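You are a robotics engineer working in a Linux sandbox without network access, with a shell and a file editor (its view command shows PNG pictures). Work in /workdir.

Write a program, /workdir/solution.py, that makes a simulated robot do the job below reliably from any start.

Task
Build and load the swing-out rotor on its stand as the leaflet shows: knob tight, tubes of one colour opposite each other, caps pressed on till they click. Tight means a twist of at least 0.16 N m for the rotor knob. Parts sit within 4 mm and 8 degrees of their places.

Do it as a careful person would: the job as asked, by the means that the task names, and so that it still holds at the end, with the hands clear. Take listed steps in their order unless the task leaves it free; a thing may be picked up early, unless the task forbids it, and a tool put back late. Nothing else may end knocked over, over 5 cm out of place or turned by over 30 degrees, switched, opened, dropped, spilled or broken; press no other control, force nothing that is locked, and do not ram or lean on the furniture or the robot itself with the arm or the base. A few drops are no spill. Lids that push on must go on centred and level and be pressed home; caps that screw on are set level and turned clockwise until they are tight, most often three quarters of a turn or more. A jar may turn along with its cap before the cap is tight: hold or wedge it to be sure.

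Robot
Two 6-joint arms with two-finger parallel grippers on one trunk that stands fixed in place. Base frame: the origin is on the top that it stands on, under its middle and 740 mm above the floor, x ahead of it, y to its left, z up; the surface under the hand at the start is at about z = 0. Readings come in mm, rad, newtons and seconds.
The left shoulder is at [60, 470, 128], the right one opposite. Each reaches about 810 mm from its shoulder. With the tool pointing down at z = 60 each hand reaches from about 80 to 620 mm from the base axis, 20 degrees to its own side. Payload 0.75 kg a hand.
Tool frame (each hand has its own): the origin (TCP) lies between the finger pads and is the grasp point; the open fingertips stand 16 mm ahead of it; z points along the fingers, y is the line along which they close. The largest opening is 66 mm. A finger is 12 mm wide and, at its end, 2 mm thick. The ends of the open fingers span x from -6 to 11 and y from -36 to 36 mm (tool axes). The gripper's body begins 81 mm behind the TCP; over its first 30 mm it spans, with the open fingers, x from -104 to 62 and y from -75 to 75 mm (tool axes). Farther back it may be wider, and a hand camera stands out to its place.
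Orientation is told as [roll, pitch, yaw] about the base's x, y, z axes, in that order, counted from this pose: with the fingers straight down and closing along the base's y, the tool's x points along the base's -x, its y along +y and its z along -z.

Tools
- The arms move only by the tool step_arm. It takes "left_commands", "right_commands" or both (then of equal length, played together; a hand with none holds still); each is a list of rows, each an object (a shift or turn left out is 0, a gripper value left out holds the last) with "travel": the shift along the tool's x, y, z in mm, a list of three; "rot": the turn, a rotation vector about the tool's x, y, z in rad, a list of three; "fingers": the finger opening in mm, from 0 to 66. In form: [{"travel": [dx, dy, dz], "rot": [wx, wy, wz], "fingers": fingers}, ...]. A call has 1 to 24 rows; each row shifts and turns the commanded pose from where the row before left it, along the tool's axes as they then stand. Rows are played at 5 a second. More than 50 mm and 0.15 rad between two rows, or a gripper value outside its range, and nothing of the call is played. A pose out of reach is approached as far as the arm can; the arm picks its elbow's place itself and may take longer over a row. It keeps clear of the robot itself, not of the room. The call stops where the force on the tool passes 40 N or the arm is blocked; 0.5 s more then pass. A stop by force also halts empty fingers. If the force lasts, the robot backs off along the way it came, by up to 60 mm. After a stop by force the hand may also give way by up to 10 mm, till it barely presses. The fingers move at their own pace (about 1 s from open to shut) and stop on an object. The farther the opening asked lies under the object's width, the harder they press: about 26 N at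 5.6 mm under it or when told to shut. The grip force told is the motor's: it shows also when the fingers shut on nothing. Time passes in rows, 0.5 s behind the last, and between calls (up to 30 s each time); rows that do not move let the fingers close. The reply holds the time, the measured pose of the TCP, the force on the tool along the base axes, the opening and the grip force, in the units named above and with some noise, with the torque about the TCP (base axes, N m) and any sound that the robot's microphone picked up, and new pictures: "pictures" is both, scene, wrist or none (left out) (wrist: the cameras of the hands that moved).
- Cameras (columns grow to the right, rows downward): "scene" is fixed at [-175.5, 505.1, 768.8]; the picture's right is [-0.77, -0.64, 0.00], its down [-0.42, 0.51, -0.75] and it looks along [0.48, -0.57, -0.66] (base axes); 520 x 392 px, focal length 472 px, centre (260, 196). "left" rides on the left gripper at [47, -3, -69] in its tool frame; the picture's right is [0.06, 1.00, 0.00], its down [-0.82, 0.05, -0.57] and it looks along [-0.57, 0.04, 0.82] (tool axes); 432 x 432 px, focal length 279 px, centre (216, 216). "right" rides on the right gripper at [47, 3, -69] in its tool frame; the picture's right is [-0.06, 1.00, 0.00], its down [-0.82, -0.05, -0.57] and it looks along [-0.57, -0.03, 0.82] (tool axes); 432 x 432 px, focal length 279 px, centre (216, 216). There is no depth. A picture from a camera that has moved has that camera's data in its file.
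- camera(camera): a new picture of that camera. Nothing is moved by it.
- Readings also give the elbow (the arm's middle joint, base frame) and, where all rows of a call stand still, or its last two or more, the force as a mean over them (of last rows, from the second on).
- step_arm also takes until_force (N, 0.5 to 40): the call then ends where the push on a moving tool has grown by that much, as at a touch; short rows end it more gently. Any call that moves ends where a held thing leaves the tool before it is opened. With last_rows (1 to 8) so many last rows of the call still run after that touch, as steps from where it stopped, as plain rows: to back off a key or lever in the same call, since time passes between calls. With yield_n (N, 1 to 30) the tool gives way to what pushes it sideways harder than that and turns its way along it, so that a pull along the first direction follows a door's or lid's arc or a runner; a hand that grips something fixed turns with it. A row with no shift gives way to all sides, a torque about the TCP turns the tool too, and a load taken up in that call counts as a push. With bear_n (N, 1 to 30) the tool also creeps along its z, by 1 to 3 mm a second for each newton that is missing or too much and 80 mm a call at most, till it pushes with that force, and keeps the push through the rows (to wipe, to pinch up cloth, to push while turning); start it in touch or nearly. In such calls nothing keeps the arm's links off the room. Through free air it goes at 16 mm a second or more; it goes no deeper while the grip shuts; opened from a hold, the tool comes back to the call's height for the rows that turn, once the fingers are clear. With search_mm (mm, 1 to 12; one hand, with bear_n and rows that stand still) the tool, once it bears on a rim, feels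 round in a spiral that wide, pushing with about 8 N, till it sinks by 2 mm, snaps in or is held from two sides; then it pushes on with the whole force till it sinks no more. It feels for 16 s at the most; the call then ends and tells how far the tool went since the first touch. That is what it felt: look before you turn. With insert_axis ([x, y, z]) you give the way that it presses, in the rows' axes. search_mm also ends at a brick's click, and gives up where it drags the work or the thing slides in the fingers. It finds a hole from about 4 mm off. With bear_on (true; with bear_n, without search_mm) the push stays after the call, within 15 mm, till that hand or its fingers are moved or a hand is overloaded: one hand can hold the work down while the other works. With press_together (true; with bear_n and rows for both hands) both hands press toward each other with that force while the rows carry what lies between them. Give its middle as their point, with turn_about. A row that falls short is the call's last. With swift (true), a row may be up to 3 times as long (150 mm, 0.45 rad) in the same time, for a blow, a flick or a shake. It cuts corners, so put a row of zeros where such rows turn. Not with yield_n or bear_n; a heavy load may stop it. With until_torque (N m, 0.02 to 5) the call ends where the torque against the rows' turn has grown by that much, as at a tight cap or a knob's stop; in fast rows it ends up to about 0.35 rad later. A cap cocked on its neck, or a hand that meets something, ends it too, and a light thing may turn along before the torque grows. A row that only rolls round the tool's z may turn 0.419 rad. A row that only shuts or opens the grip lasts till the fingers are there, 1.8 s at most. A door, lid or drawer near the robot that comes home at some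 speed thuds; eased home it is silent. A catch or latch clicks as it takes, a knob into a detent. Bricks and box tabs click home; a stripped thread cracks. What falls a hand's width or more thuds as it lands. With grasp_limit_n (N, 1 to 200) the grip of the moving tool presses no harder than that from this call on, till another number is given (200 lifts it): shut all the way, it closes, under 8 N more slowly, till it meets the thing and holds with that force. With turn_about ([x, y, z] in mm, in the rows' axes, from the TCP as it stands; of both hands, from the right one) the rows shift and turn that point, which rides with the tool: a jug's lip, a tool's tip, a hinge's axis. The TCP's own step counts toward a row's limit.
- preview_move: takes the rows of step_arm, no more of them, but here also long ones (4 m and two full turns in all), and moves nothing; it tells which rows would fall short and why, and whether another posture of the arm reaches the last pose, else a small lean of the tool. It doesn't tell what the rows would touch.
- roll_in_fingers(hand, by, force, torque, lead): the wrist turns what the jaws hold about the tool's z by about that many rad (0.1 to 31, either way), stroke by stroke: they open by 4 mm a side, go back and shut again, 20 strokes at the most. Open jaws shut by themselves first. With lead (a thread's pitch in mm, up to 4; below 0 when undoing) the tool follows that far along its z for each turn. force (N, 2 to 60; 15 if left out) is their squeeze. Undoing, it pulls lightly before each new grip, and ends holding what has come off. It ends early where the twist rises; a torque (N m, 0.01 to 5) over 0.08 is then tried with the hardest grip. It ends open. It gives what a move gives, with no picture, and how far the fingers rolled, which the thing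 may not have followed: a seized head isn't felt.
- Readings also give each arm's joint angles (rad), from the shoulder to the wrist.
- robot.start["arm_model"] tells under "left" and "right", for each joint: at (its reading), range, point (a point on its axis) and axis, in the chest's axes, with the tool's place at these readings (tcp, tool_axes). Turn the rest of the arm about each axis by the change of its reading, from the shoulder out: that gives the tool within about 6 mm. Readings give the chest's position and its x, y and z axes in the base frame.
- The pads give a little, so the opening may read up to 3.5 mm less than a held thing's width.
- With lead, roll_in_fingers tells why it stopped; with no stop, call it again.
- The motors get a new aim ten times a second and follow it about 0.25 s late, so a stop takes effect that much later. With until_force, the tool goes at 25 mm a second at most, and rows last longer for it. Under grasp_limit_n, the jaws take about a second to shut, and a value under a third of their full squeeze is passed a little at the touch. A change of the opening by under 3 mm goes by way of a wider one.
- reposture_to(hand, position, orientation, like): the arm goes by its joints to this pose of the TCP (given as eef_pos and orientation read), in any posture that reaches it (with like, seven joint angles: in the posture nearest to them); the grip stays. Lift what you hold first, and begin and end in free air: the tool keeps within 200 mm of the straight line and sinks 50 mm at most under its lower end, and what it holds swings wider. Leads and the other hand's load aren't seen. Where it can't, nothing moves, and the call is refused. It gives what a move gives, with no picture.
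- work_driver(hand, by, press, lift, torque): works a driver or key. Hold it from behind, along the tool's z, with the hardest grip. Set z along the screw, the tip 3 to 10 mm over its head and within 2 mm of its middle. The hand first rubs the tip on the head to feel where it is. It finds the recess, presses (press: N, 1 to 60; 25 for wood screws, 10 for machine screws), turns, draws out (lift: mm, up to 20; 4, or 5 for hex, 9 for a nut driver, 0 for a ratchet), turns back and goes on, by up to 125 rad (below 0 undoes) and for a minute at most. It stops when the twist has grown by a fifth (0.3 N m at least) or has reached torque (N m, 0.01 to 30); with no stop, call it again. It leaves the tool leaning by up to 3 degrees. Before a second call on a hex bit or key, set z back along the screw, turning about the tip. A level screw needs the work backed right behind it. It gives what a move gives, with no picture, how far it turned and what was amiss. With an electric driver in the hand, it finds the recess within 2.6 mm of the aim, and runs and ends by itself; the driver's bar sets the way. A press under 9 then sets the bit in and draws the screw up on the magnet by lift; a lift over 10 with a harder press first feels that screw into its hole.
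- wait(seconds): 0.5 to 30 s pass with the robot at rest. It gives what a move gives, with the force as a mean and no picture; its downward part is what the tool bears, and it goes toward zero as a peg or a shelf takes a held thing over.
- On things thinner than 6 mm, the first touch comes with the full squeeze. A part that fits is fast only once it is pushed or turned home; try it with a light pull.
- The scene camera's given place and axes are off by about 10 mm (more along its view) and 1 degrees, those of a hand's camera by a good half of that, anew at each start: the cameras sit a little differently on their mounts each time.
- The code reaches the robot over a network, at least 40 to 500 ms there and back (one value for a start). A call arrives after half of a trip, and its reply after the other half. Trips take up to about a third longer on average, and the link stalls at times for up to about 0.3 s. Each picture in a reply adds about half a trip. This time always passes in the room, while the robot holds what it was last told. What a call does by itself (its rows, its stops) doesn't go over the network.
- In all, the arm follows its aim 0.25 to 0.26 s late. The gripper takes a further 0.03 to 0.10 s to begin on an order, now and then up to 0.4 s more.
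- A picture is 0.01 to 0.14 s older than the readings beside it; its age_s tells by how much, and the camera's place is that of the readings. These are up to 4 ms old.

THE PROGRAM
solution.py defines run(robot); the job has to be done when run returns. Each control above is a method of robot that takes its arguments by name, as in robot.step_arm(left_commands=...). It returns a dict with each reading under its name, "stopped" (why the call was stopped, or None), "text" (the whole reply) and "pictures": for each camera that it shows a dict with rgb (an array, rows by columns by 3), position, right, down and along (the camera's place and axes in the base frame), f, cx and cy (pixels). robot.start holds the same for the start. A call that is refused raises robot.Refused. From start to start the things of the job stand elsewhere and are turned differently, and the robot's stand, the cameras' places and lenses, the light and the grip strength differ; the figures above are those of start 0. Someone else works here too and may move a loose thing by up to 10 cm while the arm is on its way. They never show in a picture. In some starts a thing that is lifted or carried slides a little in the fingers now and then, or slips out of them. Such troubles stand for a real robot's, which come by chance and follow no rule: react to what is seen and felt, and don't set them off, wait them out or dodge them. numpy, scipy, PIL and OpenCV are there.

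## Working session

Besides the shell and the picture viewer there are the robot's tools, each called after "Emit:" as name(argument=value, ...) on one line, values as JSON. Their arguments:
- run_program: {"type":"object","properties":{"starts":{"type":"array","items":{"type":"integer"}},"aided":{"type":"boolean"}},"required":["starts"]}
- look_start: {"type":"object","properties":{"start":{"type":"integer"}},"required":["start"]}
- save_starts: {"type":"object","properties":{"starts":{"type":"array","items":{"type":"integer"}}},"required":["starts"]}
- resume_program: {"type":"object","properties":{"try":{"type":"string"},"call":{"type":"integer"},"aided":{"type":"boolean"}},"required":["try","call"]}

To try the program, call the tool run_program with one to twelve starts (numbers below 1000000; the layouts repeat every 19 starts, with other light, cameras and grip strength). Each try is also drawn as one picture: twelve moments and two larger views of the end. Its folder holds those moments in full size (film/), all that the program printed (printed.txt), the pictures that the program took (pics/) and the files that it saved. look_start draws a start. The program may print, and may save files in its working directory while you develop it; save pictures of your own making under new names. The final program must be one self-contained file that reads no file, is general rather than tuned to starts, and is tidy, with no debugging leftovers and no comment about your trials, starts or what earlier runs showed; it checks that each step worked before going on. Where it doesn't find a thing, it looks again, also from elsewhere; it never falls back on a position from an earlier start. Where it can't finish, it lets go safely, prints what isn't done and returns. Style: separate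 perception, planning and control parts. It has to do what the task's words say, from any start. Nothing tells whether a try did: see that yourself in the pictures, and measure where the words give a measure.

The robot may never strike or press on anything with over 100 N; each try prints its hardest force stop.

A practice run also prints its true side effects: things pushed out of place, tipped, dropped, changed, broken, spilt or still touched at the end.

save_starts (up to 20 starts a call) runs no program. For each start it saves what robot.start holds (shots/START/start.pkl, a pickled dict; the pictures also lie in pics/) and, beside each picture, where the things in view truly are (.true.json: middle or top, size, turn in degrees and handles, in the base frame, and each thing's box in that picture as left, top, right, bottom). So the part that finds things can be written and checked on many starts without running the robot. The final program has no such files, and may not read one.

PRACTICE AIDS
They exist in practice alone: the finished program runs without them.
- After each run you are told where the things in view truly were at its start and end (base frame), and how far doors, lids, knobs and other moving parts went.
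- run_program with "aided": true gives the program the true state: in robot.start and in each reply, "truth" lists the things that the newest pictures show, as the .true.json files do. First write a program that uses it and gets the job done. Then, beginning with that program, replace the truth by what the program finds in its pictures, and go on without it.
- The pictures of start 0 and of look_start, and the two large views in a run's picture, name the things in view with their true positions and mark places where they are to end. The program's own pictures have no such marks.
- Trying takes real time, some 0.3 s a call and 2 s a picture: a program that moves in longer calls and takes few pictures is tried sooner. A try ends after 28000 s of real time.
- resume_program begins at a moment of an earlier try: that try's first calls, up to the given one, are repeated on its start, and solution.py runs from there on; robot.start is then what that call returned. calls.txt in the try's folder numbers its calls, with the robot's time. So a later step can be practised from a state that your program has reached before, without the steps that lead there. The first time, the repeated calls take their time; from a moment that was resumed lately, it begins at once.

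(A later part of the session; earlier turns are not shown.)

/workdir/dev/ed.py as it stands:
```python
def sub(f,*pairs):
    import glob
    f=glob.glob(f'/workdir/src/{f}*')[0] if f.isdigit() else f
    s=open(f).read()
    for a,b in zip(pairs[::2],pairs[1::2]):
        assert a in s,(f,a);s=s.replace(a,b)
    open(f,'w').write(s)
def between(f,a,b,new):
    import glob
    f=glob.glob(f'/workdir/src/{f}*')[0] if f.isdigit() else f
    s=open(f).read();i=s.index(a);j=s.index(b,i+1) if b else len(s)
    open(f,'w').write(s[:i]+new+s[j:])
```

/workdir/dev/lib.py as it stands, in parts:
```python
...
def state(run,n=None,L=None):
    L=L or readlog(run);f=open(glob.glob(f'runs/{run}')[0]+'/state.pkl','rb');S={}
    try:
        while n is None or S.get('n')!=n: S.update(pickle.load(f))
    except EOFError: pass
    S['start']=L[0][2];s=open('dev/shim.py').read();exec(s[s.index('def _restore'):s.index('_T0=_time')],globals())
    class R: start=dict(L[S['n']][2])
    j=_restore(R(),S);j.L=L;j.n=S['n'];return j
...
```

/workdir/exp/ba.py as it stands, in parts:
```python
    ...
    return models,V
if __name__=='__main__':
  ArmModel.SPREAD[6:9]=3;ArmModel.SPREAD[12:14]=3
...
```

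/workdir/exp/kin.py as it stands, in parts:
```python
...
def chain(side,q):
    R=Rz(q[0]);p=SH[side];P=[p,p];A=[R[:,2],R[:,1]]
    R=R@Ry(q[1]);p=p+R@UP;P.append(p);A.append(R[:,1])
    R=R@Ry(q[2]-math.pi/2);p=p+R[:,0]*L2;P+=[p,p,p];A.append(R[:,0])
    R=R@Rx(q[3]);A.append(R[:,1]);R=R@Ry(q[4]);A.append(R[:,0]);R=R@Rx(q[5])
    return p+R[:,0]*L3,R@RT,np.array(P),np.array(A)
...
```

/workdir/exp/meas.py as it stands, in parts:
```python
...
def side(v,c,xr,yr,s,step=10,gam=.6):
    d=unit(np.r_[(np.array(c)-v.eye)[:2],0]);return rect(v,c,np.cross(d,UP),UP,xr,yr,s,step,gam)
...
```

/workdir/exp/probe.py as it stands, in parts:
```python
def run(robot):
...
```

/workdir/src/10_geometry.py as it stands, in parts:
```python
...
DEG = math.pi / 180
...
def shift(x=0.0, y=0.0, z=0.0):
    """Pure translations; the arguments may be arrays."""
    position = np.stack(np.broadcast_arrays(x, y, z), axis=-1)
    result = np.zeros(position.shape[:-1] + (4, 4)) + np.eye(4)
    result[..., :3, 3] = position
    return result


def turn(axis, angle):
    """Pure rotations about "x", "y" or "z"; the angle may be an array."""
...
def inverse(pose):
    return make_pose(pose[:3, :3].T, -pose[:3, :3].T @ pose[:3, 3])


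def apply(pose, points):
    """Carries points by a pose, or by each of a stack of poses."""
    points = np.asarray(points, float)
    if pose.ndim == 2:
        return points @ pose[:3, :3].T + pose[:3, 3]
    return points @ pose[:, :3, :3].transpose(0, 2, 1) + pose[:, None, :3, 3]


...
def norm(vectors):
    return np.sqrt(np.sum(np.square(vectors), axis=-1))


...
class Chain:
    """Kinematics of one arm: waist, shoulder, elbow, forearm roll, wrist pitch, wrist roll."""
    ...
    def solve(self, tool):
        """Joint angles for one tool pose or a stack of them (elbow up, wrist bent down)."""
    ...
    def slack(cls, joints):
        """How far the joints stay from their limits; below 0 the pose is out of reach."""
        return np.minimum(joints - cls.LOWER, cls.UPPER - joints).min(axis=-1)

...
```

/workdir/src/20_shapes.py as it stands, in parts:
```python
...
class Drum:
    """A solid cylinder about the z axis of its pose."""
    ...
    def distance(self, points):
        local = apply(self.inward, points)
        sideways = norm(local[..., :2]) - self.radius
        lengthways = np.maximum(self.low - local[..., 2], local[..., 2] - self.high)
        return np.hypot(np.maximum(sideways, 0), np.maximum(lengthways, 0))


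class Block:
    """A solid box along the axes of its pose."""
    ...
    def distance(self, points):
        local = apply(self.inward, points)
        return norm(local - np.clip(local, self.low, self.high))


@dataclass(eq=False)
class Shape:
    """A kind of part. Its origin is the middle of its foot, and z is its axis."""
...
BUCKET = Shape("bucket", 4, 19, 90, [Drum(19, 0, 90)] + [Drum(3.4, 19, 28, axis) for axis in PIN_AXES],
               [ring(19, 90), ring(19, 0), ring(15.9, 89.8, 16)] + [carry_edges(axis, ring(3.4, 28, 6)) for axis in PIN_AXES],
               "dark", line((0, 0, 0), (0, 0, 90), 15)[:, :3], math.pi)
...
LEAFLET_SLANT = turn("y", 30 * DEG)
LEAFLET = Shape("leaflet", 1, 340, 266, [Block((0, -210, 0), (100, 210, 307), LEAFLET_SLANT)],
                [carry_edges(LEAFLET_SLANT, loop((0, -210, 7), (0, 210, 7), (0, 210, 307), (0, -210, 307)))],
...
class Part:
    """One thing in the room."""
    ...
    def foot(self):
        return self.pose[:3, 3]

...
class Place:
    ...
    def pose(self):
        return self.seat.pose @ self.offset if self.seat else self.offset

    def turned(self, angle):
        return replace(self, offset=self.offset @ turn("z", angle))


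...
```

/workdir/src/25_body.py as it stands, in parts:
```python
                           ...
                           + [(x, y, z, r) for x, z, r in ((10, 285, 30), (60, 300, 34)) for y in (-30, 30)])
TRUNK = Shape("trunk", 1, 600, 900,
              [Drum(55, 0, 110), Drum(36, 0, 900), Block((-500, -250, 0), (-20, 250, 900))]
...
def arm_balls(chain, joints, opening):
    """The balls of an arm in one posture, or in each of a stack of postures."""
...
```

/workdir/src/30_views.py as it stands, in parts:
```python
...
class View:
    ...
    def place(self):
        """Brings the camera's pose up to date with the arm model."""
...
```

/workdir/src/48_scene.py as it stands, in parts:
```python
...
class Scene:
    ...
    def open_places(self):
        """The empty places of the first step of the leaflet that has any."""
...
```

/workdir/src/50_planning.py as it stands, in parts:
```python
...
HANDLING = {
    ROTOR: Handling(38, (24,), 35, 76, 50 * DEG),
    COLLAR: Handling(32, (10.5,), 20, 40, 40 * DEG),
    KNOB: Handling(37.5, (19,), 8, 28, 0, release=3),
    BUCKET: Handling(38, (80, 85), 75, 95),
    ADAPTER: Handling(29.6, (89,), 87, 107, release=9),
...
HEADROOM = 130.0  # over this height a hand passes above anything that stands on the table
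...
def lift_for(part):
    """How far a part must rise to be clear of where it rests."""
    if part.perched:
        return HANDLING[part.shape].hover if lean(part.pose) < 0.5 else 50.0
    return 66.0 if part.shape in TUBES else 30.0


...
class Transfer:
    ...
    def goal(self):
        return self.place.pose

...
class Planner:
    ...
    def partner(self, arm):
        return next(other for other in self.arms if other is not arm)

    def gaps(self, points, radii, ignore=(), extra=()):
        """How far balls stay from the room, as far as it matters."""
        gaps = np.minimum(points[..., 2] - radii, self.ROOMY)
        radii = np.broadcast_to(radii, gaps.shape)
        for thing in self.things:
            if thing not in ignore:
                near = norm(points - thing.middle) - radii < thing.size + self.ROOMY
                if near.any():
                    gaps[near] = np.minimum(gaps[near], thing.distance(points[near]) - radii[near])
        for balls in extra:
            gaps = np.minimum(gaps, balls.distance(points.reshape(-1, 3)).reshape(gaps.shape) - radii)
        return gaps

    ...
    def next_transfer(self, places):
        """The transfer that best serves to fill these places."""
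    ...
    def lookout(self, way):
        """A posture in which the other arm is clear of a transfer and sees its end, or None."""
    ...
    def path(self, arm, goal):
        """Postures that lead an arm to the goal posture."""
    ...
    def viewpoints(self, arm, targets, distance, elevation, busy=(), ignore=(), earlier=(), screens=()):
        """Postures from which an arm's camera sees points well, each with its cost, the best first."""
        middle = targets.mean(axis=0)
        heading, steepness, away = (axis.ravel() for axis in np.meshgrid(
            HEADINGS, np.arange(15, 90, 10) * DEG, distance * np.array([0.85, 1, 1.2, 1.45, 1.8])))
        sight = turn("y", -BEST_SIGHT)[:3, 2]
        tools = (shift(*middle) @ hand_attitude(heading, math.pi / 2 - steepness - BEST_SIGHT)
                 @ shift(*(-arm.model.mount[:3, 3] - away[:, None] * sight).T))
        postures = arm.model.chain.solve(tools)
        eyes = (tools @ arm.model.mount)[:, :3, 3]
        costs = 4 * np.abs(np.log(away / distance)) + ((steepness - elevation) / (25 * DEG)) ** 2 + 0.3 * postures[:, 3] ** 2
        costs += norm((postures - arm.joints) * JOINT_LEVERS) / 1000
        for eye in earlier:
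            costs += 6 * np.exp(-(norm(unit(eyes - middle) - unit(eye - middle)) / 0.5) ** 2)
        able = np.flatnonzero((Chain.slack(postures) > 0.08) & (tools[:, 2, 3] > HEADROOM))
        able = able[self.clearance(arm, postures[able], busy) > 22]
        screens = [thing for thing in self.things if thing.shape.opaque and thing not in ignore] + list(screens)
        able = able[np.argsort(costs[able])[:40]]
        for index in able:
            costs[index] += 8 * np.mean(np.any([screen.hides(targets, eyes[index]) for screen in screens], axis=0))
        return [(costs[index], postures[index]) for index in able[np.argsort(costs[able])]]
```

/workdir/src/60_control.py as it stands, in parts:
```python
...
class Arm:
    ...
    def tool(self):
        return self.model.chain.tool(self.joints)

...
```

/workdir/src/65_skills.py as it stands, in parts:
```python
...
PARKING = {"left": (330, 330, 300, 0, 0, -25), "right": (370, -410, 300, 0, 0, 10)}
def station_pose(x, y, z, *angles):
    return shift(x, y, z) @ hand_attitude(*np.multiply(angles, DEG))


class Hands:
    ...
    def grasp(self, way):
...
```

```bash
cd /workdir; cat src/65_skills.py; cat dev/lib.py dev/ed.py
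```

```text
# ======================================================================================
# Control: looking around and handling parts
# ======================================================================================

# Stations high above the table, as x, y, z and the hand's heading, tilt and roll in degrees.
SURVEY = {
    "left": [(330, 260, 270, 0, 0, -30), (370, 200, 240, 0, 0, -90), (330, 190, 270, -45, 5, -110), (380, 130, 260, 0, 0, -175),
             (270, 310, 280, 0, 0, -120), (220, 190, 280, 0, 0, -50), (200, 90, 270, 0, 0, 10), (330, 70, 250, 0, 0, 50),
             (350, 60, 230, -55, 25, 50), (310, 80, 260, 0, -10, -20), (330, 60, 230, -70, 25, 0), (240, 30, 270, -70, 5, -40),
             (280, -60, 240, -65, 30, 100), (260, 100, 220, 0, 25, -30)],
    "right": [(370, -420, 270, 0, 0, 0), (380, -390, 240, 0, 0, -55), (350, -370, 270, 0, -14, -115), (390, -410, 230, 10, 15, 10),
              (380, -300, 280, 0, -3, 75), (380, -240, 270, 30, 8, 120), (300, -220, 280, 45, -8, 135), (360, -170, 240, 0, 0, 90),
              (330, -190, 270, 45, -12, 0), (350, -170, 220, 90, 22, -80), (330, -160, 270, 0, 0, -40), (280, -110, 270, 60, 0, -160),
              (190, -130, 280, 70, -8, -165), (220, -150, 270, 0, 0, 20), (260, -30, 230, 60, 25, -75), (280, -20, 260, 65, 15, 50),
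              (340, -40, 230, 50, 20, -110)],
}
PARKING = {"left": (330, 330, 300, 0, 0, -25), "right": (370, -410, 300, 0, 0, 10)}


def station_pose(x, y, z, *angles):
    return shift(x, y, z) @ hand_attitude(*np.multiply(angles, DEG))


class Hands:
    """What the two arms can do together."""

    # Shifts (mm) and turns (degrees) that are tried in turn when a part does not slide in.
    FUMBLES = [(0, 0, 0), (0, 0, 0), (1.2, 0, 1), (-1.2, 0, -1), (0, 1.2, -1), (0, -1.2, 1),
               (0, 0, 4), (0, 0, -4), (1.7, 1.7, 0), (-1.7, -1.7, 0), (1.7, -1.7, 0), (-1.7, 1.7, 0)]
    TIGHT = 0.3  # N m beyond the wrist's friction; well over the twist that the knob needs

    def __init__(self, scene, planner):
        self.scene, self.planner, self.arms = scene, planner, planner.arms

    @property
    def heard_click(self):
        """Whether a click was heard since the last grasp."""
        return any(arm.heard_click for arm in self.arms)

    # ---- moving and looking

    def travel(self, arm, joints, insist=True):
        if Chain.slack(joints) < -0.02:
            raise NoWay(f"a pose is out of the {arm.side} arm's reach")
        arm.take_hold_of_command()
        try:
            path = self.planner.path(arm, joints)
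        except NoWay:
            if not insist:
                raise
            note('no way; parking the other arm')  #dbg
            self.park(self.planner.partner(arm), insist=False)
            path = self.planner.path(arm, joints)
        arm.follow(path, 30 if arm.load else 45)

    def travel_to(self, arm, tool, insist=True):
        self.travel(arm, arm.model.chain.solve(tool), insist)

    def park(self, arm, insist=True):
        self.travel_to(arm, station_pose(*PARKING[arm.side]), insist)

    def look(self, arm):
        view = arm.look()
        view.screens = [self.planner.partner(arm).balls]
        return view

    def look_with_both(self):
        return [self.look(arm) for arm in self.arms]

    def survey(self):
        """Pictures of the whole table."""
        for arm in self.arms:
            self.park(arm)
        views = []
        for arm in self.arms:
            for station in SURVEY[arm.side]:
                with suppress(NoWay):
                    self.travel_to(arm, station_pose(*station))
                    views.append(self.look(arm))
            self.park(arm)
        return views

    def look_at(self, points, count, distance, elevation, ignore=()):
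        """Pictures of some points from several sides."""
        views = []
        for _ in range(count):
            choices = [(cost, arm, joints) for arm in self.arms for cost, joints in self.planner.viewpoints(
                arm, points, distance, elevation, [self.planner.partner(arm).balls], ignore, [view.eye for view in views])[:1]]
            if choices:
                _, arm, joints = min(choices, key=lambda choice: choice[0])
                with suppress(NoWay):
                    self.travel(arm, joints)
                    views.append(self.look(arm))
        return views

    def look_at_assembly(self):
        points = apply(self.scene.stand.pose, ring(70, 110, 8)[:, :3])
        return self.look_at(points, 4, 270, 40 * DEG, self.scene.mounted(STAND, *self.scene.KINDS))

    # ---- gripping and letting go

    def grasp(self, way):
        arm, part = way.arm, way.part
        note('TAKE', part.shape.name, part.middle, 'lean', round(lean(part.pose) / DEG), arm.side, 'tilt', round(math.acos(-way.grasp[2, 2]) / DEG), 'cost', way.cost, 'to', way.goal[:3, 3])  #dbg
        lookout = self.planner.lookout(way)
        if lookout is None:
            self.park(self.planner.partner(arm))
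        else:
            self.travel(self.planner.partner(arm), lookout)
        self.travel_to(arm, part.pose @ way.grasp @ shift(z=-STANDOFF))
        views = self.look_with_both()
        fit = self.scene.fit_loose(part, [views[self.arms.index(arm)]])
        note(' refit', difference(fit.pose, part.pose) * U6, fit.support, fit.evidence); snap('take', views, part.shape, fit.pose, self.scene.things)  #dbg
        note(' others', [(p.shape.name, round(f.support, 2), f.evidence) for p in self.scene.loose() for f in [self.scene.fit_loose(p, views)] if f.support < .5 and f.evidence > 15])  #dbg
        if fit.support < 0.45 or norm(Part(part.shape, fit.pose).middle - part.middle) > 8:
            raise Trouble(f"the {part.shape.name} is not where it was")
        for other in self.scene.vanished(views):
            raise Trouble(f"a {other.shape.name} has been moved")
        part.pose = fit.pose
        tool = part.pose @ way.grasp
        arm.grip(HANDLING[part.shape].width + 16)
        arm.glide(tool @ shift(z=-22))
        arm.glide(tool, 10)
        note(' at grasp', difference(arm.tool, tool) * U6)  #dbg
        if norm(difference(arm.tool, tool)[:3]) > 7:
            raise Trouble(f"the fingers did not get round the {part.shape.name}")
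        arm.grip(0)
        note(' closed', arm.opening, arm.reply[arm.side + '_finger_force'], difference(arm.tool, tool) * U6)  #dbg
        if not arm.grips(part.shape):
            raise Trouble(f"the fingers missed the {part.shape.name}")
        arm.load, arm.hold = part, inverse(arm.tool) @ part.pose
        arm.lags.load_changed()
        for listener in self.arms:
            listener.heard_click = False

    def lift(self, arm):
        part = arm.load
        along = part.pose[:3, 2] if lean(part.pose) < 0.2 else UP
        arm.glide(shift(*lift_for(part) * along) @ arm.tool, 12)

    def let_go(self, arm):
        """Opens the fingers and draws them back."""
        arm.load = None
        arm.lags.load_changed()
        arm.grip(max(arm.opening, 20) + 17)
        for retreat in (arm.tool @ shift(z=-STANDOFF), shift(z=STANDOFF) @ arm.tool):
            with suppress(NoWay):
                arm.glide(retreat)
                break
        arm.grip(WIDE_OPEN)

    def observe_load(self, arm):
        """Measures how the part sits in the fingers."""
        part, views = arm.load, self.look_with_both()
        fit = self.scene.fit_held(part, arm.tool, views)
        note('  held', difference(inverse(arm.tool) @ fit.pose, arm.hold) * U6, round(fit.support, 2), fit.evidence, arm.opening); snap('held', views, part.shape, fit.pose, self.scene.things)  #dbg
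        if fit.support > 0.35:
            part.pose, arm.hold = fit.pose, inverse(arm.tool) @ fit.pose
        return views

    # ---- putting parts in their places

    def carry_to(self, arm, pose, pace=10.0, free=True):
        """Moves the held part straight to a pose; returns how far off it ends."""
        arm.glide(pose @ inverse(arm.hold), pace, free)
        note('  moved', round(pose[2, 3], 1), difference(arm.load.pose, pose) * U6, 'F', arm.reply[arm.side + '_force'])  #dbg
        return arm.load.foot - pose[:3, 3]

    def bring_over(self, way):
        """Carries the part over its place and measures both; returns the transfer as it must go on."""
        arm, seat = way.arm, way.place.seat
        if seat and way.part.shape is KNOB:
            wrist = arm.model.chain.solve(way.goal @ inverse(arm.hold))[5]
            way = replace(way, place=way.place.turned(wrist + WRIST_STROKE))
        self.travel_to(arm, shift(z=way.hover) @ way.goal @ inverse(arm.hold))
        views = self.observe_load(arm)
        if seat:
            self.scene.refit_mounted(seat, views)
        if norm(difference(inverse(arm.hold), way.grasp)[3:]) > 7 * DEG:
            name, way = way.part.shape.name, None if way.part.shape is KNOB and seat else self.planner.adapted(way)
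            if way is None:
                raise NoWay(f"the {name} has turned too far in the fingers")
            self.travel_to(arm, shift(z=way.hover) @ way.goal @ inverse(arm.hold))
            self.observe_load(arm)
        return way

    def put_down(self, way):
        way = self.bring_over(way)
        self.carry_to(way.arm, shift(z=way.hover - 20) @ way.goal)
        self.carry_to(way.arm, shift(z=-1.5) @ way.goal, 5, free=False)
        self.let_go(way.arm)
        way.part.pose = way.goal
        fit = self.scene.fit_loose(way.part, self.look_with_both())
        note(' PUT', difference(fit.pose, way.goal) * U6, fit.support)  #dbg
        if fit.support < 0.45:
            raise Trouble(f"the {way.part.shape.name} did not stay where it was put")
        way.part.pose = fit.pose

    def slide_in(self, arm, goal):
        """Lowers the held part into its place; tells whether it went all the way."""
        handling = HANDLING[arm.load.shape]
        for _ in range(3):
            self.carry_to(arm, shift(z=handling.hover - 8) @ goal)
            if norm(self.carry_to(arm, shift(z=handling.entry + 4) @ goal, 8)[:2]) < 1.3:
                break
            self.carry_to(arm, shift(z=handling.hover) @ goal)
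        for height in sorted({max(handling.entry - 11, handling.release), min(handling.entry, 16), handling.release}, reverse=True):
            if self.carry_to(arm, shift(z=height) @ goal, 8, free=False)[2] > 6.5:
                return False
        self.observe_load(arm)
        if arm.load.foot[2] - goal[2, 3] > handling.release + 3.5:
            self.carry_to(arm, shift(z=handling.release - 3) @ goal, 8, free=False)
        return arm.load.foot[2] - goal[2, 3] < handling.release + 5

    def insert(self, way):
        way = self.bring_over(way)
        for x, y, spin in self.FUMBLES:
            if self.slide_in(way.arm, shift(x, y) @ way.goal @ turn("z", spin * DEG)) or self.heard_click:
                return way
            note(' BLOCKED')  #dbg
            self.carry_to(way.arm, shift(z=way.hover) @ way.goal, free=False)
            way = self.bring_over(way)
        raise Trouble(f"the {way.part.shape.name} does not go into its place")

    def screw_down(self, arm):
        """Turns the gripped knob clockwise, stroke by stroke; tells whether it became tight."""
        friction = 0.12
        for _ in range(10):
            if arm.roll(WRIST_STROKE - arm.joints[5], 0.15, until_torque=0.2):
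                friction = min(arm.twist, friction + 0.04)
                note('stroke', arm.twist, arm.load.foot - self.scene.stand.foot)  #dbg
            else:
                for _ in range(12):
                    arm.roll(0.035)
                    note(' step', arm.twist, friction)  #dbg
                    if arm.twist > max(friction, 0.08) + self.TIGHT:
                        return True
            knob, arm.load = arm.load, None
            arm.grip(52)
            arm.roll(-WRIST_STROKE - arm.joints[5])
            arm.load, arm.hold = knob, inverse(arm.tool) @ knob.pose
            arm.grip(0)
        return False

    def press_home(self, arm):
        """Presses the gripped cap harder and harder until it clicks."""
        for force in (12, 17, 22):
            if not self.heard_click:
                arm.bear_down(force)
                note(' press', force, arm.load.foot - arm.load.seat.foot, arm.reply[arm.side + '_force'])  #dbg
        arm.bear_down(0)

    def finish_mounting(self, way):
        """Fastens the gripped part if it needs that, lets go, and sees whether it sits right."""
        arm, part = way.arm, way.part
        part.seat = way.place.seat
        try:
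            if part.shape is KNOB:
                part.fastened = self.screw_down(arm)
            if part.shape is CAP:
                self.press_home(arm)
        finally:
            self.let_go(arm)
            part.pose = way.goal
            part.fastened |= part.shape is CAP and self.heard_click
        seen = self.scene.settle_on(part, way.place, self.look_with_both(), 0.45)
        if not (seen and part.seat):
            views = self.look_at(apply(way.goal, [[0, 0, part.shape.height]]), 3, 200, 45 * DEG, [part])
            seen = self.scene.settle_on(part, way.place, views, 0.45)
        part.fastened &= part.seat is not None and part.foot[2] - way.goal[2, 3] < 2.5
        if not (part.fastened or seen and part.seat):
            part.seat = None
            raise Trouble(f"the {part.shape.name} does not sit right")

    def carry_out(self, way):
        """Takes a part to its place; if that fails with the part in hand, puts it back."""
        arm, origin = way.arm, Place(way.part.shape, None, way.part.pose)
        self.grasp(way)
        if way.part.seat is None:
            try:
                self.lift(arm)
                if way.place.seat is None:
                    return self.put_down(way)
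                way = self.insert(way)
            except Trouble as trouble:  #dbg
                note('TROUBLE in hand' if arm.load else 'TROUBLE', trouble)  #dbg
                if not self.heard_click: arm.load and self.put_away(replace(way, place=origin)); raise  #dbg
            except Trouble:
                if not self.heard_click:
                    if arm.load:
                        self.put_away(replace(way, place=origin))
                    raise
        return self.finish_mounting(way)

    def put_away(self, way):
        """Leaves the held part at the place of this transfer, or else anywhere on the table."""
        with suppress(NoWay):
            way.arm.glide(shift(z=20) @ way.arm.tool)
        for place in [way.place] + self.planner.resting_places(way.part):
            choice = self.planner.adapted(replace(way, place=place))
            with suppress(NoWay):
                if choice:
                    self.put_down(choice)
                    return
        while self.carry_to(way.arm, shift(z=-10) @ way.part.pose, free=False)[2] < 5:
            pass

    def stand_clear(self):
        """Frees both hands and parks them."""
        for arm in self.arms:
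            if arm.opening < WIDE_OPEN - 3:
                self.let_go(arm)
        for arm in self.arms:
            self.park(arm)


import sys,glob,pickle,time,os
os.chdir('/workdir');sys.path[:0]=['dev','.','exp']
from log import readlog;from mont import mont
for f in sorted(glob.glob('src/*.py')): exec(compile(open(f).read(),f,'exec'))
np.set_printoptions(suppress=True,linewidth=200,precision=2)
def survey(st,cal=True):
    L=readlog(f'00[78]_start{st}');start=L[0][2]
    M={s:ArmModel(start,s) for s in SIDES}
    V=[View(M[s],e[2]) for e in L[1:] for s in e[2]['pictures']]
    T={}
    for e in L:
        for t in e[2].get('truth') or []: T[(t['name'],tuple(t['centre']))]=t
    f=f'exp/c{st}.pkl';P=None
    if cal and os.path.exists(f):
        E,J,P=pickle.load(open(f,'rb'))
        for s in SIDES:M[s].set_errors(E[s])
        for v,j in zip(V,J):v.jitter=j;v.place()
    elif cal:
        lm=Landmarks(V);calibrate(list(M.values()),V,[lm],(20,10,5,3,2,1,1,.7,.5,.5,.5));P=lm.sure_points();pickle.dump(({s:M[s].errors for s in SIDES},[v.jitter for v in V],P),open(f,'wb'))
    for m in M.values(): learn_table_colour(m,V)
    return M,V,P,list(T.values())
NAME={'rotor':ROTOR,'brass collar':COLLAR,'rotor knob':KNOB,'rotor bucket':BUCKET,'tube adapter':ADAPTER,'red sample tube':TUBES[1],'blue sample tube':TUBES[0],'bucket cap':CAP}
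def true_parts(T): return [Part(NAME[t['name']],shift(*t['centre'][:2],t['foot_top_z'][0])@turn('z',t['yaw']*DEG)) for t in T if t['tilt']<10]
def crop(v,parts,others=(),c=None,half=None,size=240,gam=.7,rot=False):
    p=parts[0];uv,d=v.project(p.middle if c is None else np.array(c,float));h=(half or p.size*1.15)*v.focal/d;k=size/2/h
    A=np.array([[k,0,size/2-k*uv[0]],[0,k,size/2-k*uv[1]]])
    im=cv2.warpAffine(v.rgb,A,(size,size),flags=cv2.INTER_CUBIC);im=(255*(im/255.)**gam).astype(np.uint8)
    for p,col in zip(parts,[(255,0,0),(0,255,0),(255,0,255),(0,255,255)]*9):
        for q in visible_outline(p.shape,p.pose,v,in_the_way(p,others,v))[1]: cv2.circle(im,tuple(np.round((A@np.r_[q,1])*16).astype(int).tolist()),12,col,-1,cv2.LINE_AA,4)
    return im[::-1,::-1].copy()
def full(v,parts,others=(),k=1.5,gam=.7):
    im=cv2.resize(v.rgb,None,fx=k,fy=k,interpolation=cv2.INTER_CUBIC);im=(255*(im/255.)**gam).astype(np.uint8)
    for p,col in zip(parts,[(255,0,0),(0,255,0),(255,0,255),(0,255,255)]*9):
        for q in visible_outline(p.shape,p.pose,v,in_the_way(p,others,v))[1]: cv2.circle(im,tuple(np.round(((q+.5)*k-.5)*16).astype(int).tolist()),12,col,-1,cv2.LINE_AA,4)
    return im[::-1,::-1].copy()
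def show(ims,cols,f='v/m.jpg'): mont(ims,f,cols,1)
SH={s.name:s for s in (STAND,ROTOR,COLLAR,KNOB,BUCKET,ADAPTER,CAP,RACK,LEAFLET,WALL,TRUNK)+TUBES}
class Fake:
    def __init__(s,st): s.start=pickle.load(open(f'shots/{st}/start.pkl','rb'))
def world(st):
    E,J,K=pickle.load(open(f'exp/k{st}.pkl','rb'));r=Fake(st);A=[Arm(r,s) for s in SIDES]
    for a in A: a.model.set_errors(E[a.side])
    return A,[Part(SH[n],p) for n,p in K]+[Part(TRUNK,np.eye(4))]
U6=np.array([1,1,1,1/DEG,1/DEG,1/DEG])
def note(*a): print(*a)
def snap(*a): pass
def state(run,n=None,L=None):
    L=L or readlog(run);f=open(glob.glob(f'runs/{run}')[0]+'/state.pkl','rb');S={}
    try:
        while n is None or S.get('n')!=n: S.update(pickle.load(f))
    except EOFError: pass
    S['start']=L[0][2];s=open('dev/shim.py').read();exec(s[s.index('def _restore'):s.index('_T0=_time')],globals())
    class R: start=dict(L[S['n']][2])
    j=_restore(R(),S);j.L=L;j.n=S['n'];return j
def views_at(j,*calls): return [View(a.model,j.L[c][2]) for c in calls for a in j.arms if a.side in j.L[c][2]['pictures']]
def sub(f,*pairs):
    import glob
    f=glob.glob(f'/workdir/src/{f}*')[0] if f.isdigit() else f
    s=open(f).read()
    for a,b in zip(pairs[::2],pairs[1::2]):
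        assert a in s,(f,a);s=s.replace(a,b)
    open(f,'w').write(s)
def between(f,a,b,new):
    import glob
    f=glob.glob(f'/workdir/src/{f}*')[0] if f.isdigit() else f
    s=open(f).read();i=s.index(a);j=s.index(b,i+1) if b else len(s)
    open(f,'w').write(s[:i]+new+s[j:])
```

```bash
cd /workdir; ls runs | tr '\n' ' '; echo; ls runs/016_start35 | grep -v '^s[0-9]'; df -h . | tail -1; free -m; cat dev/sum.py; cat dev/p.sh; cat dev/dryplan.py; cat dev/log.py; ls dev exp
```

```text
003_start2 004_start2 004_start8 005_start2 006_start2 007_start0 007_start1 007_start10 007_start11 007_start3 007_start4 007_start5 007_start6 007_start7 007_start9 008_start12 008_start13 008_start14 008_start15 008_start16 008_start17 008_start18 008_start2 008_start8 009_start15 009_start5 010_start17 011_start17 012_start17 013_start17 014_start15 014_start2 014_start3 014_start6 015_start15 015_start17 015_start2 015_start4 015_start6 015_start9 016_start19 016_start20 016_start22 016_start24 016_start26 016_start27 016_start29 016_start30 016_start31 016_start32 016_start33 016_start35 017_start16 
calls.txt
film
film.png
log.pkl
pics
printed.txt
solution.py
state.pkl
/dev/vda        252G  4.7G   77G   6% /
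               total        used        free      shared  buff/cache   available
Mem:            3984         365        3437          13         419        3619
Swap:              0           0           0
import sys,glob,re
for d in sorted(glob.glob(f'/workdir/runs/{sys.argv[1]}')):
    out=[];last=None;n=''
    for l in open(d+'/printed.txt'):
        l=l.rstrip();m=re.match(r'\[(\d+) \d+s\] (.*)',l)
        if m:
            n,t=m.groups()
            if t.startswith('TAKE'): out.append(t.split()[1][:3]+('*' if re.search(r' (-?0\.\d|[12]\d\.[058])\)$',t) and not re.search(r' 2[0-9]\.\d\)$',t) else ''))
            elif re.match(r' ?(BLOCKED|gone|missing|no way|TROUBLE in|NB)',t): out.append(f'[{n} {t.strip()[:70]}]')
        elif '!!' in l:
            t=re.sub(r'stopped in row \d+ |; the commanded pose.*|step_arm |[\[\]\'"]|, approached as far as the arm can|hand','',l.strip()[3:])
            out.append('snap' if t.endswith('heard: snap') and len(t)<18 else '<'+t[:int(sys.argv[2]) if len(sys.argv)>2 else 60]+'>')
        elif l.strip(): out.append(f'{{{n} {l[:150]}}}')
    print(d.split('/')[-1],' '.join(out),'\n')
#!/bin/bash
# p.sh RUN lo hi [grep-regex] [exclude-regex]
awk -v lo=$2 -v hi=$3 '{if(match($0,/^\[[0-9]+/)){n=substr($0,2,RLENGTH-1)+0} if(n>=lo&&n<=hi&&$0!~/^ *$/)print}' /workdir/runs/$1/printed.txt | sed -E 's/^\[([0-9]+) [0-9]+s\] +/\1 /' | grep -E "${4:-.}" | grep -vE "${5:-others \[\]}" | cut -c1-${W:-130}
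exec(open('/workdir/dev/lib.py').read())
def note(*a): pass
for run in ('014_start2','014_start15','014_start6'):
    j=state(run,69);P=j.planner;out=[]
    while True:
        t=time.time();w=j.next_transfer()
        if not w: break
        t1=time.time();a=w.arm;h=P.partner(a);q=P.lookout(w);n=[]
        def go(arm,q):
            try: n.append(len(P.path(arm,q)))
            except NoWay: n.append('X')
            arm.joints=q
        go(h,q if q is not None else h.model.chain.solve(station_pose(*PARKING[h.side])));S=a.model.chain.solve
        go(a,S(w.part.pose@w.grasp@shift(z=-60)));a.joints=S(shift(z=lift_for(w.part))@w.part.pose@w.grasp);a.load=w.part;a.hold=inverse(w.grasp);a.opening=HANDLING[w.part.shape].width
        go(a,S(shift(z=w.hover)@w.goal@w.grasp));a.load=None;a.opening=66;a.joints=S(w.goal@w.grasp@shift(z=-60));w.part.pose=w.goal;w.part.seat=w.place.seat;w.part.fastened=True
        out.append(f"{w.part.shape.name[:3]}{'' if w.place.seat else '*'} {a.side[0]} c{w.cost:.1f} {n} {'nohelp' if q is None else ''} {t1-t:.1f}+{time.time()-t1:.1f}s")
    print(run,' | '.join(out))
import pickle,cv2,glob
def readlog(run):
    f=open(glob.glob(f'/workdir/runs/{run}')[0]+'/log.pkl','rb');L=[]
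    while True:
        try: e=pickle.load(f)
        except Exception: break
        for p in e[2]['pictures'].values(): p['rgb']=cv2.imdecode(p['rgb'],1)
        if 'refused' not in e[2]: L.append(e)
    return L
dev:
dryplan.py
ed.py
lib.py
log.py
p.sh
resume.py
shim.py
snaps.py
sum.py

exp:
T2.pkl
b1.py
ba.py
base.py
c0.pkl
c1.pkl
c10.pkl
c11.pkl
c12.pkl
c13.pkl
c14.pkl
c15.pkl
c16.pkl
c17.pkl
c18.pkl
c2.pkl
c3.pkl
c4.pkl
c5.pkl
c6.pkl
c7.pkl
c8.pkl
c9.pkl
cal2.pkl
cal8.pkl
e1.py
e2.py
e3.py
e4.py
e5.py
fitm.py
k0.pkl
k1.pkl
k10.pkl
k11.pkl
k12.pkl
k13.pkl
k14.pkl
k15.pkl
k16.pkl
k17.pkl
k18.pkl
k2.pkl
k3.pkl
k4.pkl
k5.pkl
k6.pkl
k7.pkl
k8.pkl
k9.pkl
kin.py
knob.py
knob2.py
meas.py
plot.py
probe.pkl
probe.py
sfm.py
```

View /workdir/start0/pics/000_scene.png

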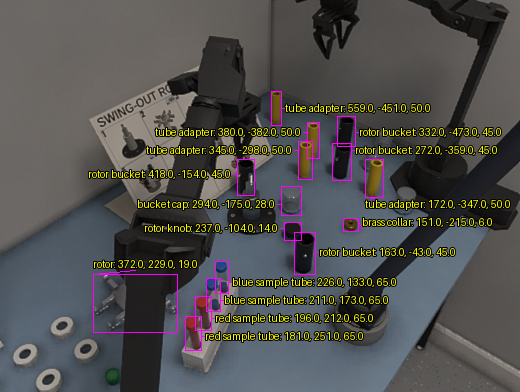

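```bash
cd /workdir; cat exp/probe.py; cat > /tmp/e.py <<'E'
exec(open('/workdir/dev/ed.py').read())
between('25','TRUNK = Shape','@dataclass','''ARM_BASES = shift(60, np.array([-470, 470]))
TRUNK = Shape("trunk", 1, 600, 900,
              [Drum(52, 0, 45), Drum(34, 0, 95), Drum(22, 0, 900, shift(3, 0, 70) @ turn("y", -17 * DEG))]
              + [solid for base in ARM_BASES for solid in (Drum(102, 0, 22, base), Block((-260, -100, 0), (0, 100, 22), base),
                                                           Drum(68, 0, 160, base), Block((-260, -60, 0), (0, 60, 80), base))],
              [], "dark", [])
# The room that the robot's own controller keeps free round the bases of its arms.
BERTH = Shape("berth", 1, 600, 102, [Drum(radius, 0, height, base) for base in ARM_BASES
                                     for radius, height in ((117, 85), (104, 102))], [], "dark", [])


''')
sub('50','''        for thing in self.things:
            if thing not in ignore:
                near''','''        for thing in self.things + [Part(BERTH, np.eye(4))]:
            if thing not in ignore:
                near''','''(tools[:, 2, 3] > HEADROOM))''','''(tools[:, 2, 3] > HEADROOM) & (tools[:, 0, 3] > 0))''')
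sub('20','Block((0, -210, 0), (100, 210, 307), LEAFLET_SLANT)','Block((0, -210, 0), (300, 210, 307), LEAFLET_SLANT)','Shape("leaflet", 1, 340, 266','Shape("leaflet", 1, 470, 266')
E
python /tmp/e.py
cat > dev/dryplan.py <<'E'
exec(open('/workdir/dev/lib.py').read())
import re
def note(*a): pass
def first_stock(run):
    for l in open(glob.glob(f'runs/{run}')[0]+'/printed.txt'):
        m=re.match(r'\[(\d+) \d+s\] STOCK',l)
        if m: return int(m.group(1))
def dry(run):
    j=state(run,first_stock(run));P=j.planner;out=[];T=time.time();k=0
    while k<40:
        try: ws=j.next_transfers() if hasattr(j,'next_transfers') else [w for w in [j.next_transfer()] if w]
        except Exception as e: out.append(repr(e));break
        if not ws: break
        for w in ws:
            k+=1;a=w.arm;h=P.partner(a);q=P.lookout(w);n=[]
            def go(arm,q):
                try: P.path(arm,q)
                except NoWay: n.append('X')
                arm.joints=q
            go(h,q if q is not None else h.model.chain.solve(station_pose(*PARKING[h.side])));S=a.model.chain.solve
            go(a,S(w.part.pose@w.grasp@shift(z=-60)));a.joints=S(shift(z=lift_for(w.part))@w.part.pose@w.grasp);a.load=w.part;a.hold=inverse(w.grasp);a.opening=HANDLING[w.part.shape].width
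            go(a,S(shift(z=w.hover)@w.goal@w.grasp));a.load=None;a.opening=66;a.joints=S(w.goal@w.grasp@shift(z=-60));w.part.pose=w.goal;w.part.seat=w.place.seat if w is ws[-1] else None;w.part.fastened=True
            out.append(f"{w.part.shape.name[:2]}{'' if w.place.seat else '*'}{'' if w is ws[-1] else '>'}{a.side[0].upper()}{w.cost:.0f}{''.join(n)}{'!' if q is None else ''}")
    print(run,int(run.split('start')[1])%19,j.scene.stand.foot[:2].round(),' '.join(out),f'{time.time()-T:.0f}s',flush=True)
if __name__=='__main__':
    from multiprocessing import Pool
    runs=[os.path.basename(d) for p in sys.argv[1:] for d in sorted(glob.glob('runs/'+p))]
    Pool(2,maxtasksperchild=1).map(dry,[r for r in runs if first_stock(r)],1)
E
export OMP_NUM_THREADS=1; time python dev/dryplan.py '015*' '016*'
```

```text
def run(robot):
    import pickle,re
    j=Job(robot);out=[];rng=np.random.default_rng(1);shown=0
    for a in j.arms: j.hands.park(a)
    for side,cx,cy,n in (('right',60,-470,420),('right',0,0,200),('left',0,0,80)):
        a=j.arms[SIDES.index(side)];k=0;a.take_hold_of_command()
        while k<n:
            if k in (0,n//2) and abs(a.opening-(66 if k==0 else 30))>3: a.grip(66 if k==0 else 30)
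            az=rng.uniform(-30,130)*DEG if cy else rng.uniform(-120,120)*DEG
            z=rng.uniform(15,130) if rng.random()<.8 else rng.uniform(130,300)
            tilt=rng.uniform(-20,60)*DEG;head=az+math.pi+rng.normal()*.6;roll=rng.choice([0,math.pi,rng.uniform(-3,3)])
            rs=np.linspace(270,60,22) if cy else np.linspace(220,10,22)
            T=shift(cx+rs*math.cos(az),cy+rs*math.sin(az),z)@hand_attitude(head,tilt,roll)
            Q=a.told.solve(T);ok=Chain.slack(Q)>0
            if not ok[:13].all(): continue
            m=len(ok) if ok.all() else ok.argmin();T=T[:m];Q=Q[:m]
            tools=list(a.told.tool(np.linspace(a.command,Q[0],4)[:3]))+list(T)
            steps=[difference(inverse(p)@q,np.eye(4)) for p,q in zip(tools,tools[1:])]
            try: r=robot._r.preview_move(**{side+'_commands':[{'travel':s[:3].tolist(),'rot':s[3:].tolist()} for s in steps]})
            except robot.Refused as e: print(e);k+=1;continue
            if shown<3: shown+=1;print({x:str(y)[:700] for x,y in r.items()})
            out.append((side,cx,cy,a.opening,T,Q,r['text']));k+=1
    pickle.dump(out,open('probe.pkl','wb'))
015_start17 17 [401. -91.] kn*R1 roL3 coR1 knR1 buL2 buR2 buR1 buR1 adR2 adR2 adR1 adR1 reL3 blR3 blR2 reR3 caR2 caR1 caR1 caR1 51s
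015_start15 15 [ 399. -137.] bu*R1 bu*R1 roL4 coR1 knR1 buR2 buR2 buR2 buR1 adR1 adR1 adR1 adR1 reL3 blR2 reR3 blR2 caR1 caR1 caR1 caR1 63s
015_start2 2 [394. -90.] ad*R1 bu*R1 kn*R1 co*R2 roL3 coR2 knR1 buR2 buR2 buR1 buR1 adR2 adR2 adR1 adR1 reL3 blR3 blR3 reR4 caR2 caR1 caR1 caR1 60s
015_start4 4 [ 297. -143.] bu*R1 ca*R1! bu*R9 roR2 coR2 knR1 buR1 buR2 buR1 buR1 adR1 adR1 adR1 adR1 reR2 blR1 blR1 reR2 caR1 caR2 caR1 caR1 67s
015_start6 6 [ 399. -140.] bu*R1 bu*R1 ca*R1! roR4 coR2 knR1 buR2 buR2 buR1 buR1 adR1 adR1 adR1 adR1 blR2 reR3 reR2 blR2 caR1 caR2 caR1 caR1 54s
015_start9 9 [ 400. -142.] bu*R1 bu*R1 kn*R1! roR3 coR2 knR1 buR2 buR2 buR2 buR1 adR5 adR1 adR1 adR1 blR2 reR2 reR2 blR1 caR1 caR1 caR1 caR1 51s
016_start19 0 [351. -90.] bu*R1! ca*R1 kn*R1 roL3 coR1 knR1 buR2 buR2 buR1 buR1 adR1 adR2 adR1 adR1 reL7 blL3 reL2 blR3 caR3 caR2 caR1 caR1 56s
016_start20 1 [344. -88.] ad*R1! bu*R1 bu*L1 roL2 coR2 knR1 buR2 buR2 buR1 buR1 adR1 adR1 adR1 adR1 reL2 blR3 blR2 reR3 caR2 caR1 caR1 caR1 60s
016_start22 3 [ 396. -143.] ad*R1 ad*R1 bu*R1 roR3 coR1 knR1 buR2 buR2 buR1 buR1 adR1 adR1 adR1 adR1 blR2 reR3 reR2 blR2 caR1 caR2 caR1 caR1 48s
016_start24 5 [347. -91.] bu*R1 roL2 ca*R2 coR2 knR1 buR2 buR2 buR1 buR1 adR2 adR2 adR1 adR1 reL2 blR2 blR2 reR2 caR2 caR1 caR1 caR1 52s
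016_start26 7 [339. -90.] ad*R1! bu*R1 kn*R1! co*R2 roL3 coR1 knR1 buR2 buR2 buR1 buR1 adR1 adR1 adR1 adR1 reL7 blL3 reL2 blR3 caR1 caR1 caR1 IndexError('list index out of range') 45s
016_start27 8 [299. -88.] bu*R1 ca*R1! co*R1 roR2 coR1 knR1 buR2 buR2 buR1 buR1 adR1 adR1 adR1 adR1 reL2 blR2 blR2 reR3 caR2 caR1 caR1 caR1 50s
016_start29 10 [394. -89.] bu*R1 bu*R1 roL3 coR2 knR1 buR2 buR2 buR1 buR1 adR2 adR2 adR1 adR1 reL3 blR3 blR2 reR3 caR2 caR1 caR1 caR1 42s
016_start30 11 [ 393. -137.] bu*R1 bu*R1 roL4 coR2 knR1 buR2 buR2 buR1 buR1 adR1 adR2 adR1 adR1 reR3 blR2 blR2 reR3 caR1 caR1 caR1 caR1 45s
016_start32 13 [ 397. -190.] bu*R1 kn*R1 co*R2! roR2 coR1 knR1 buR1 buR1 buR2 buR1 adR1 adR1 adR1 adR1 blR2 reR2 reR2! blR1 caR2 caR1 caR1 IndexError('list index out of range') 41s
016_start33 14 [347. -88.] ad*R1 ad*R1! ad*R1 ca*R1 co*R2 roL2 coR1 kn*R2 knR1 buR2 buR2 buR1 buR2X adR1 adR1 adR1 adR1 reL2 blR2 blR2 reR3 caR1 caR1 caR1 caR1 51s
016_start35 16 [ 399. -143.] ad*R1 ad*R1! ca*R1 kn*R1 roL7 coR3 knR1 buR2 buR2 buR1 buR1 adR1 adR1 adR1 adR1 reL3 blR3 reR6 blR3 caR1 caR2 caR1 caR1 43s
real	7m31.895s
user	14m50.758s
sys	0m4.507s
```

```bash
cd /workdir; export OMP_NUM_THREADS=1; grep -n -B4 'TROUBLE in hand' runs/016_start{22,33,35,19}/printed.txt | cut -c1-170 | head -40
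cat > /tmp/t.py <<'E'
exec(open('/workdir/dev/lib.py').read())
import re
for run in ('016_start22','016_start33','016_start35'):
    txt=open(f'runs/{run}/printed.txt').read()
    i=txt.index('TROUBLE in hand');n=int(re.findall(r'\[(\d+) ',txt[:i])[-1]);goal=np.array(re.findall(r'to \((.*)\)',txt[:i])[-1].split(),float);print(re.findall('TAKE.*',txt[:i])[-1])
    j=state(run,n);a=[a for a in j.arms if a.load][0];P=j.planner
    pl=min(j.scene.open_places(),key=lambda p:norm(p.pose[:3,3]-goal))
    for sp in (0,math.pi):
        pose=pl.turned(sp).pose;tool=pose@inverse(a.hold);print(' spin',sp,'level',tool[2,1])
        for back,up,op in ((0,95,38),(0,0,54),(0,0,38),(0,47,38),(30,0,54),(60,0,66)):
            q=a.model.chain.solve(shift(z=up)@tool@shift(z=-back));b=arm_balls(a.model.chain,q,op)
            G={t.shape.name+str(i):((t.distance(b.centres)-b.radii)/(0.4+0.05*b.radii)).min() for i,t in enumerate(P.things) if t is not a.load}
            k=min(G,key=G.get);own=min(((s.distance(apply(inverse(pose),b.centres))-b.radii)/(0.4+0.05*b.radii)).min() for s in BUCKET.solids[1:])
            print('   ',back,up,op,round(Chain.slack(q),2),k,round(G[k],2),round(own,2))
E
python /tmp/t.py
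```

```text
runs/016_start22/printed.txt-128-[304 903s]  at grasp (-1.1 0.6 0.8 0.2 -0.0 -0.4)
runs/016_start22/printed.txt-129-[305 904s]  closed 37.00 33.00 (-1.1 1.0 0.1 0.1 -0.1 -0.8)
runs/016_start22/printed.txt-130-[309 912s]   held (-0.7 0.8 -1.6 0.3 -0.1 -6.7) 0.70 152 37.00
runs/016_start22/printed.txt-131-[309 913s]   seat rotor (-0.1 -0.0 0.3 -0.0 0.0 -0.2) 0.72 264
runs/016_start22/printed.txt:132:[309 913s] TROUBLE in hand the bucket has turned too far in the fingers
--
runs/016_start33/printed.txt-139-[465 1138s]  at grasp (-0.3 -0.5 -0.3 0.2 -0.1 -0.3)
runs/016_start33/printed.txt-140-[466 1138s]  closed 37.10 19.90 (-0.5 -0.6 -0.6 -0.1 -0.0 -0.4)
runs/016_start33/printed.txt-141-[471 1157s]   held (-0.9 -0.5 -0.2 0.8 -0.3 -7.6) 0.73 152 37.10
runs/016_start33/printed.txt-142-[471 1158s]   seat rotor (0.2 0.3 0.0 0.0 0.0 0.1) 0.79 265
runs/016_start33/printed.txt:143:[471 1158s] TROUBLE in hand the bucket has turned too far in the fingers
--
runs/016_start35/printed.txt-126-[291 806s]  at grasp (0.3 -0.0 0.6 0.0 -0.0 0.2)
runs/016_start35/printed.txt-127-[292 807s]  closed 36.90 32.70 (0.5 -0.9 -0.8 -0.3 0.2 0.3)
runs/016_start35/printed.txt-128-[297 824s]   held (-0.1 -1.0 -1.3 0.0 0.3 8.5) 0.70 133 36.70
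runs/016_start35/printed.txt-129-[297 825s]   seat rotor (-0.0 0.2 0.2 0.0 0.0 0.1) 0.76 268
runs/016_start35/printed.txt:130:[297 825s] TROUBLE in hand the bucket has turned too far in the fingers
--
runs/016_start19/printed.txt-223-[453 1398s]   held (-11.5 0.3 16.2 -0.1 -10.5 0.2) 0.58 89 19.90
runs/016_start19/printed.txt-224-[453 1399s]   seat rotor (0.2 -0.2 0.1 -0.0 -0.0 0.0) 0.82 163
runs/016_start19/printed.txt-225-[453 1399s]   seat bucket (-0.1 2.1 0.0 0.0 0.0 -0.0) 0.74 69
runs/016_start19/printed.txt-226-[453 1400s]   seat adapter (-0.2 -0.8 -0.1 -0.0 -0.0 -0.0) 0.80 46
runs/016_start19/printed.txt:227:[453 1400s] TROUBLE in hand the red tube has turned too far in the fingers
TAKE bucket (102.3 -259.6 45.0) lean 0 right tilt 0 cost 1.45 to (398.7 -214.8 21.0)
 spin 0 level 0.004699606930638152
    0 95 38 0.59 trunk0 37.9 79.23
    0 0 54 0.89 knob17 -0.14 39.82
    0 0 38 0.89 knob17 6.9 34.06
    0 47 38 0.75 knob17 26.49 59.29
    30 0 54 0.8 knob17 8.72 52.25
    60 0 66 0.71 knob17 24.49 64.69
 spin 3.141592653589793 level 0.004699566189752968
    0 95 38 0.54 trunk0 38.03 79.23
    0 0 54 0.55 knob17 0.35 39.82
    0 0 38 0.55 knob17 7.08 34.06
    0 47 38 0.54 knob17 26.14 59.29
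    30 0 54 0.54 knob17 8.09 52.25
    60 0 66 0.54 knob17 23.39 64.69
TAKE bucket (222.6 -434.3 45.6) lean 0 right tilt 0 cost 1.72 to (346.7 -16.7 20.9)
 spin 0 level 0.012934554040829055
    0 95 38 0.08 trunk0 24.42 79.53
    0 0 54 0.48 knob25 0.2 40.12
    0 0 38 0.48 knob25 7.45 33.93
    0 47 38 0.42 trunk0 26.44 59.59
    30 0 54 0.48 knob25 9.62 52.53
    60 0 66 0.35 knob25 25.97 64.98
 spin 3.141592653589793 level 0.012934664664896862
    0 95 38 0.13 trunk0 24.98 79.53
    0 0 54 0.49 knob25 -0.44 40.12
    0 0 38 0.49 knob25 6.37 33.93
    0 47 38 0.45 knob25 25.92 59.59
    30 0 54 0.49 knob25 7.54 52.53
    60 0 66 0.39 knob25 23.19 64.98
TAKE bucket (86.3 -144.0 45.1) lean 0 right tilt 0 cost 1.60 to (469.9 -143.5 20.6)
 spin 0 level -0.005637256618243537
    0 95 38 0.29 trunk0 26.66 79.02
    0 0 54 0.54 knob18 -0.89 39.62
    0 0 38 0.54 knob18 5.97 33.28
    0 47 38 0.49 knob18 25.37 59.09
    30 0 54 0.55 knob18 7.71 52.04
    60 0 66 0.44 knob18 23.15 64.49
 spin 3.141592653589793 level -0.005637086874678664
    0 95 38 0.3 trunk0 26.61 79.02
    0 0 54 0.54 knob18 -0.79 39.62
    0 0 38 0.54 knob18 5.84 33.28
    0 47 38 0.5 knob18 24.81 59.09
    30 0 54 0.55 knob18 6.76 52.04
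    60 0 66 0.45 knob18 21.85 64.49
```

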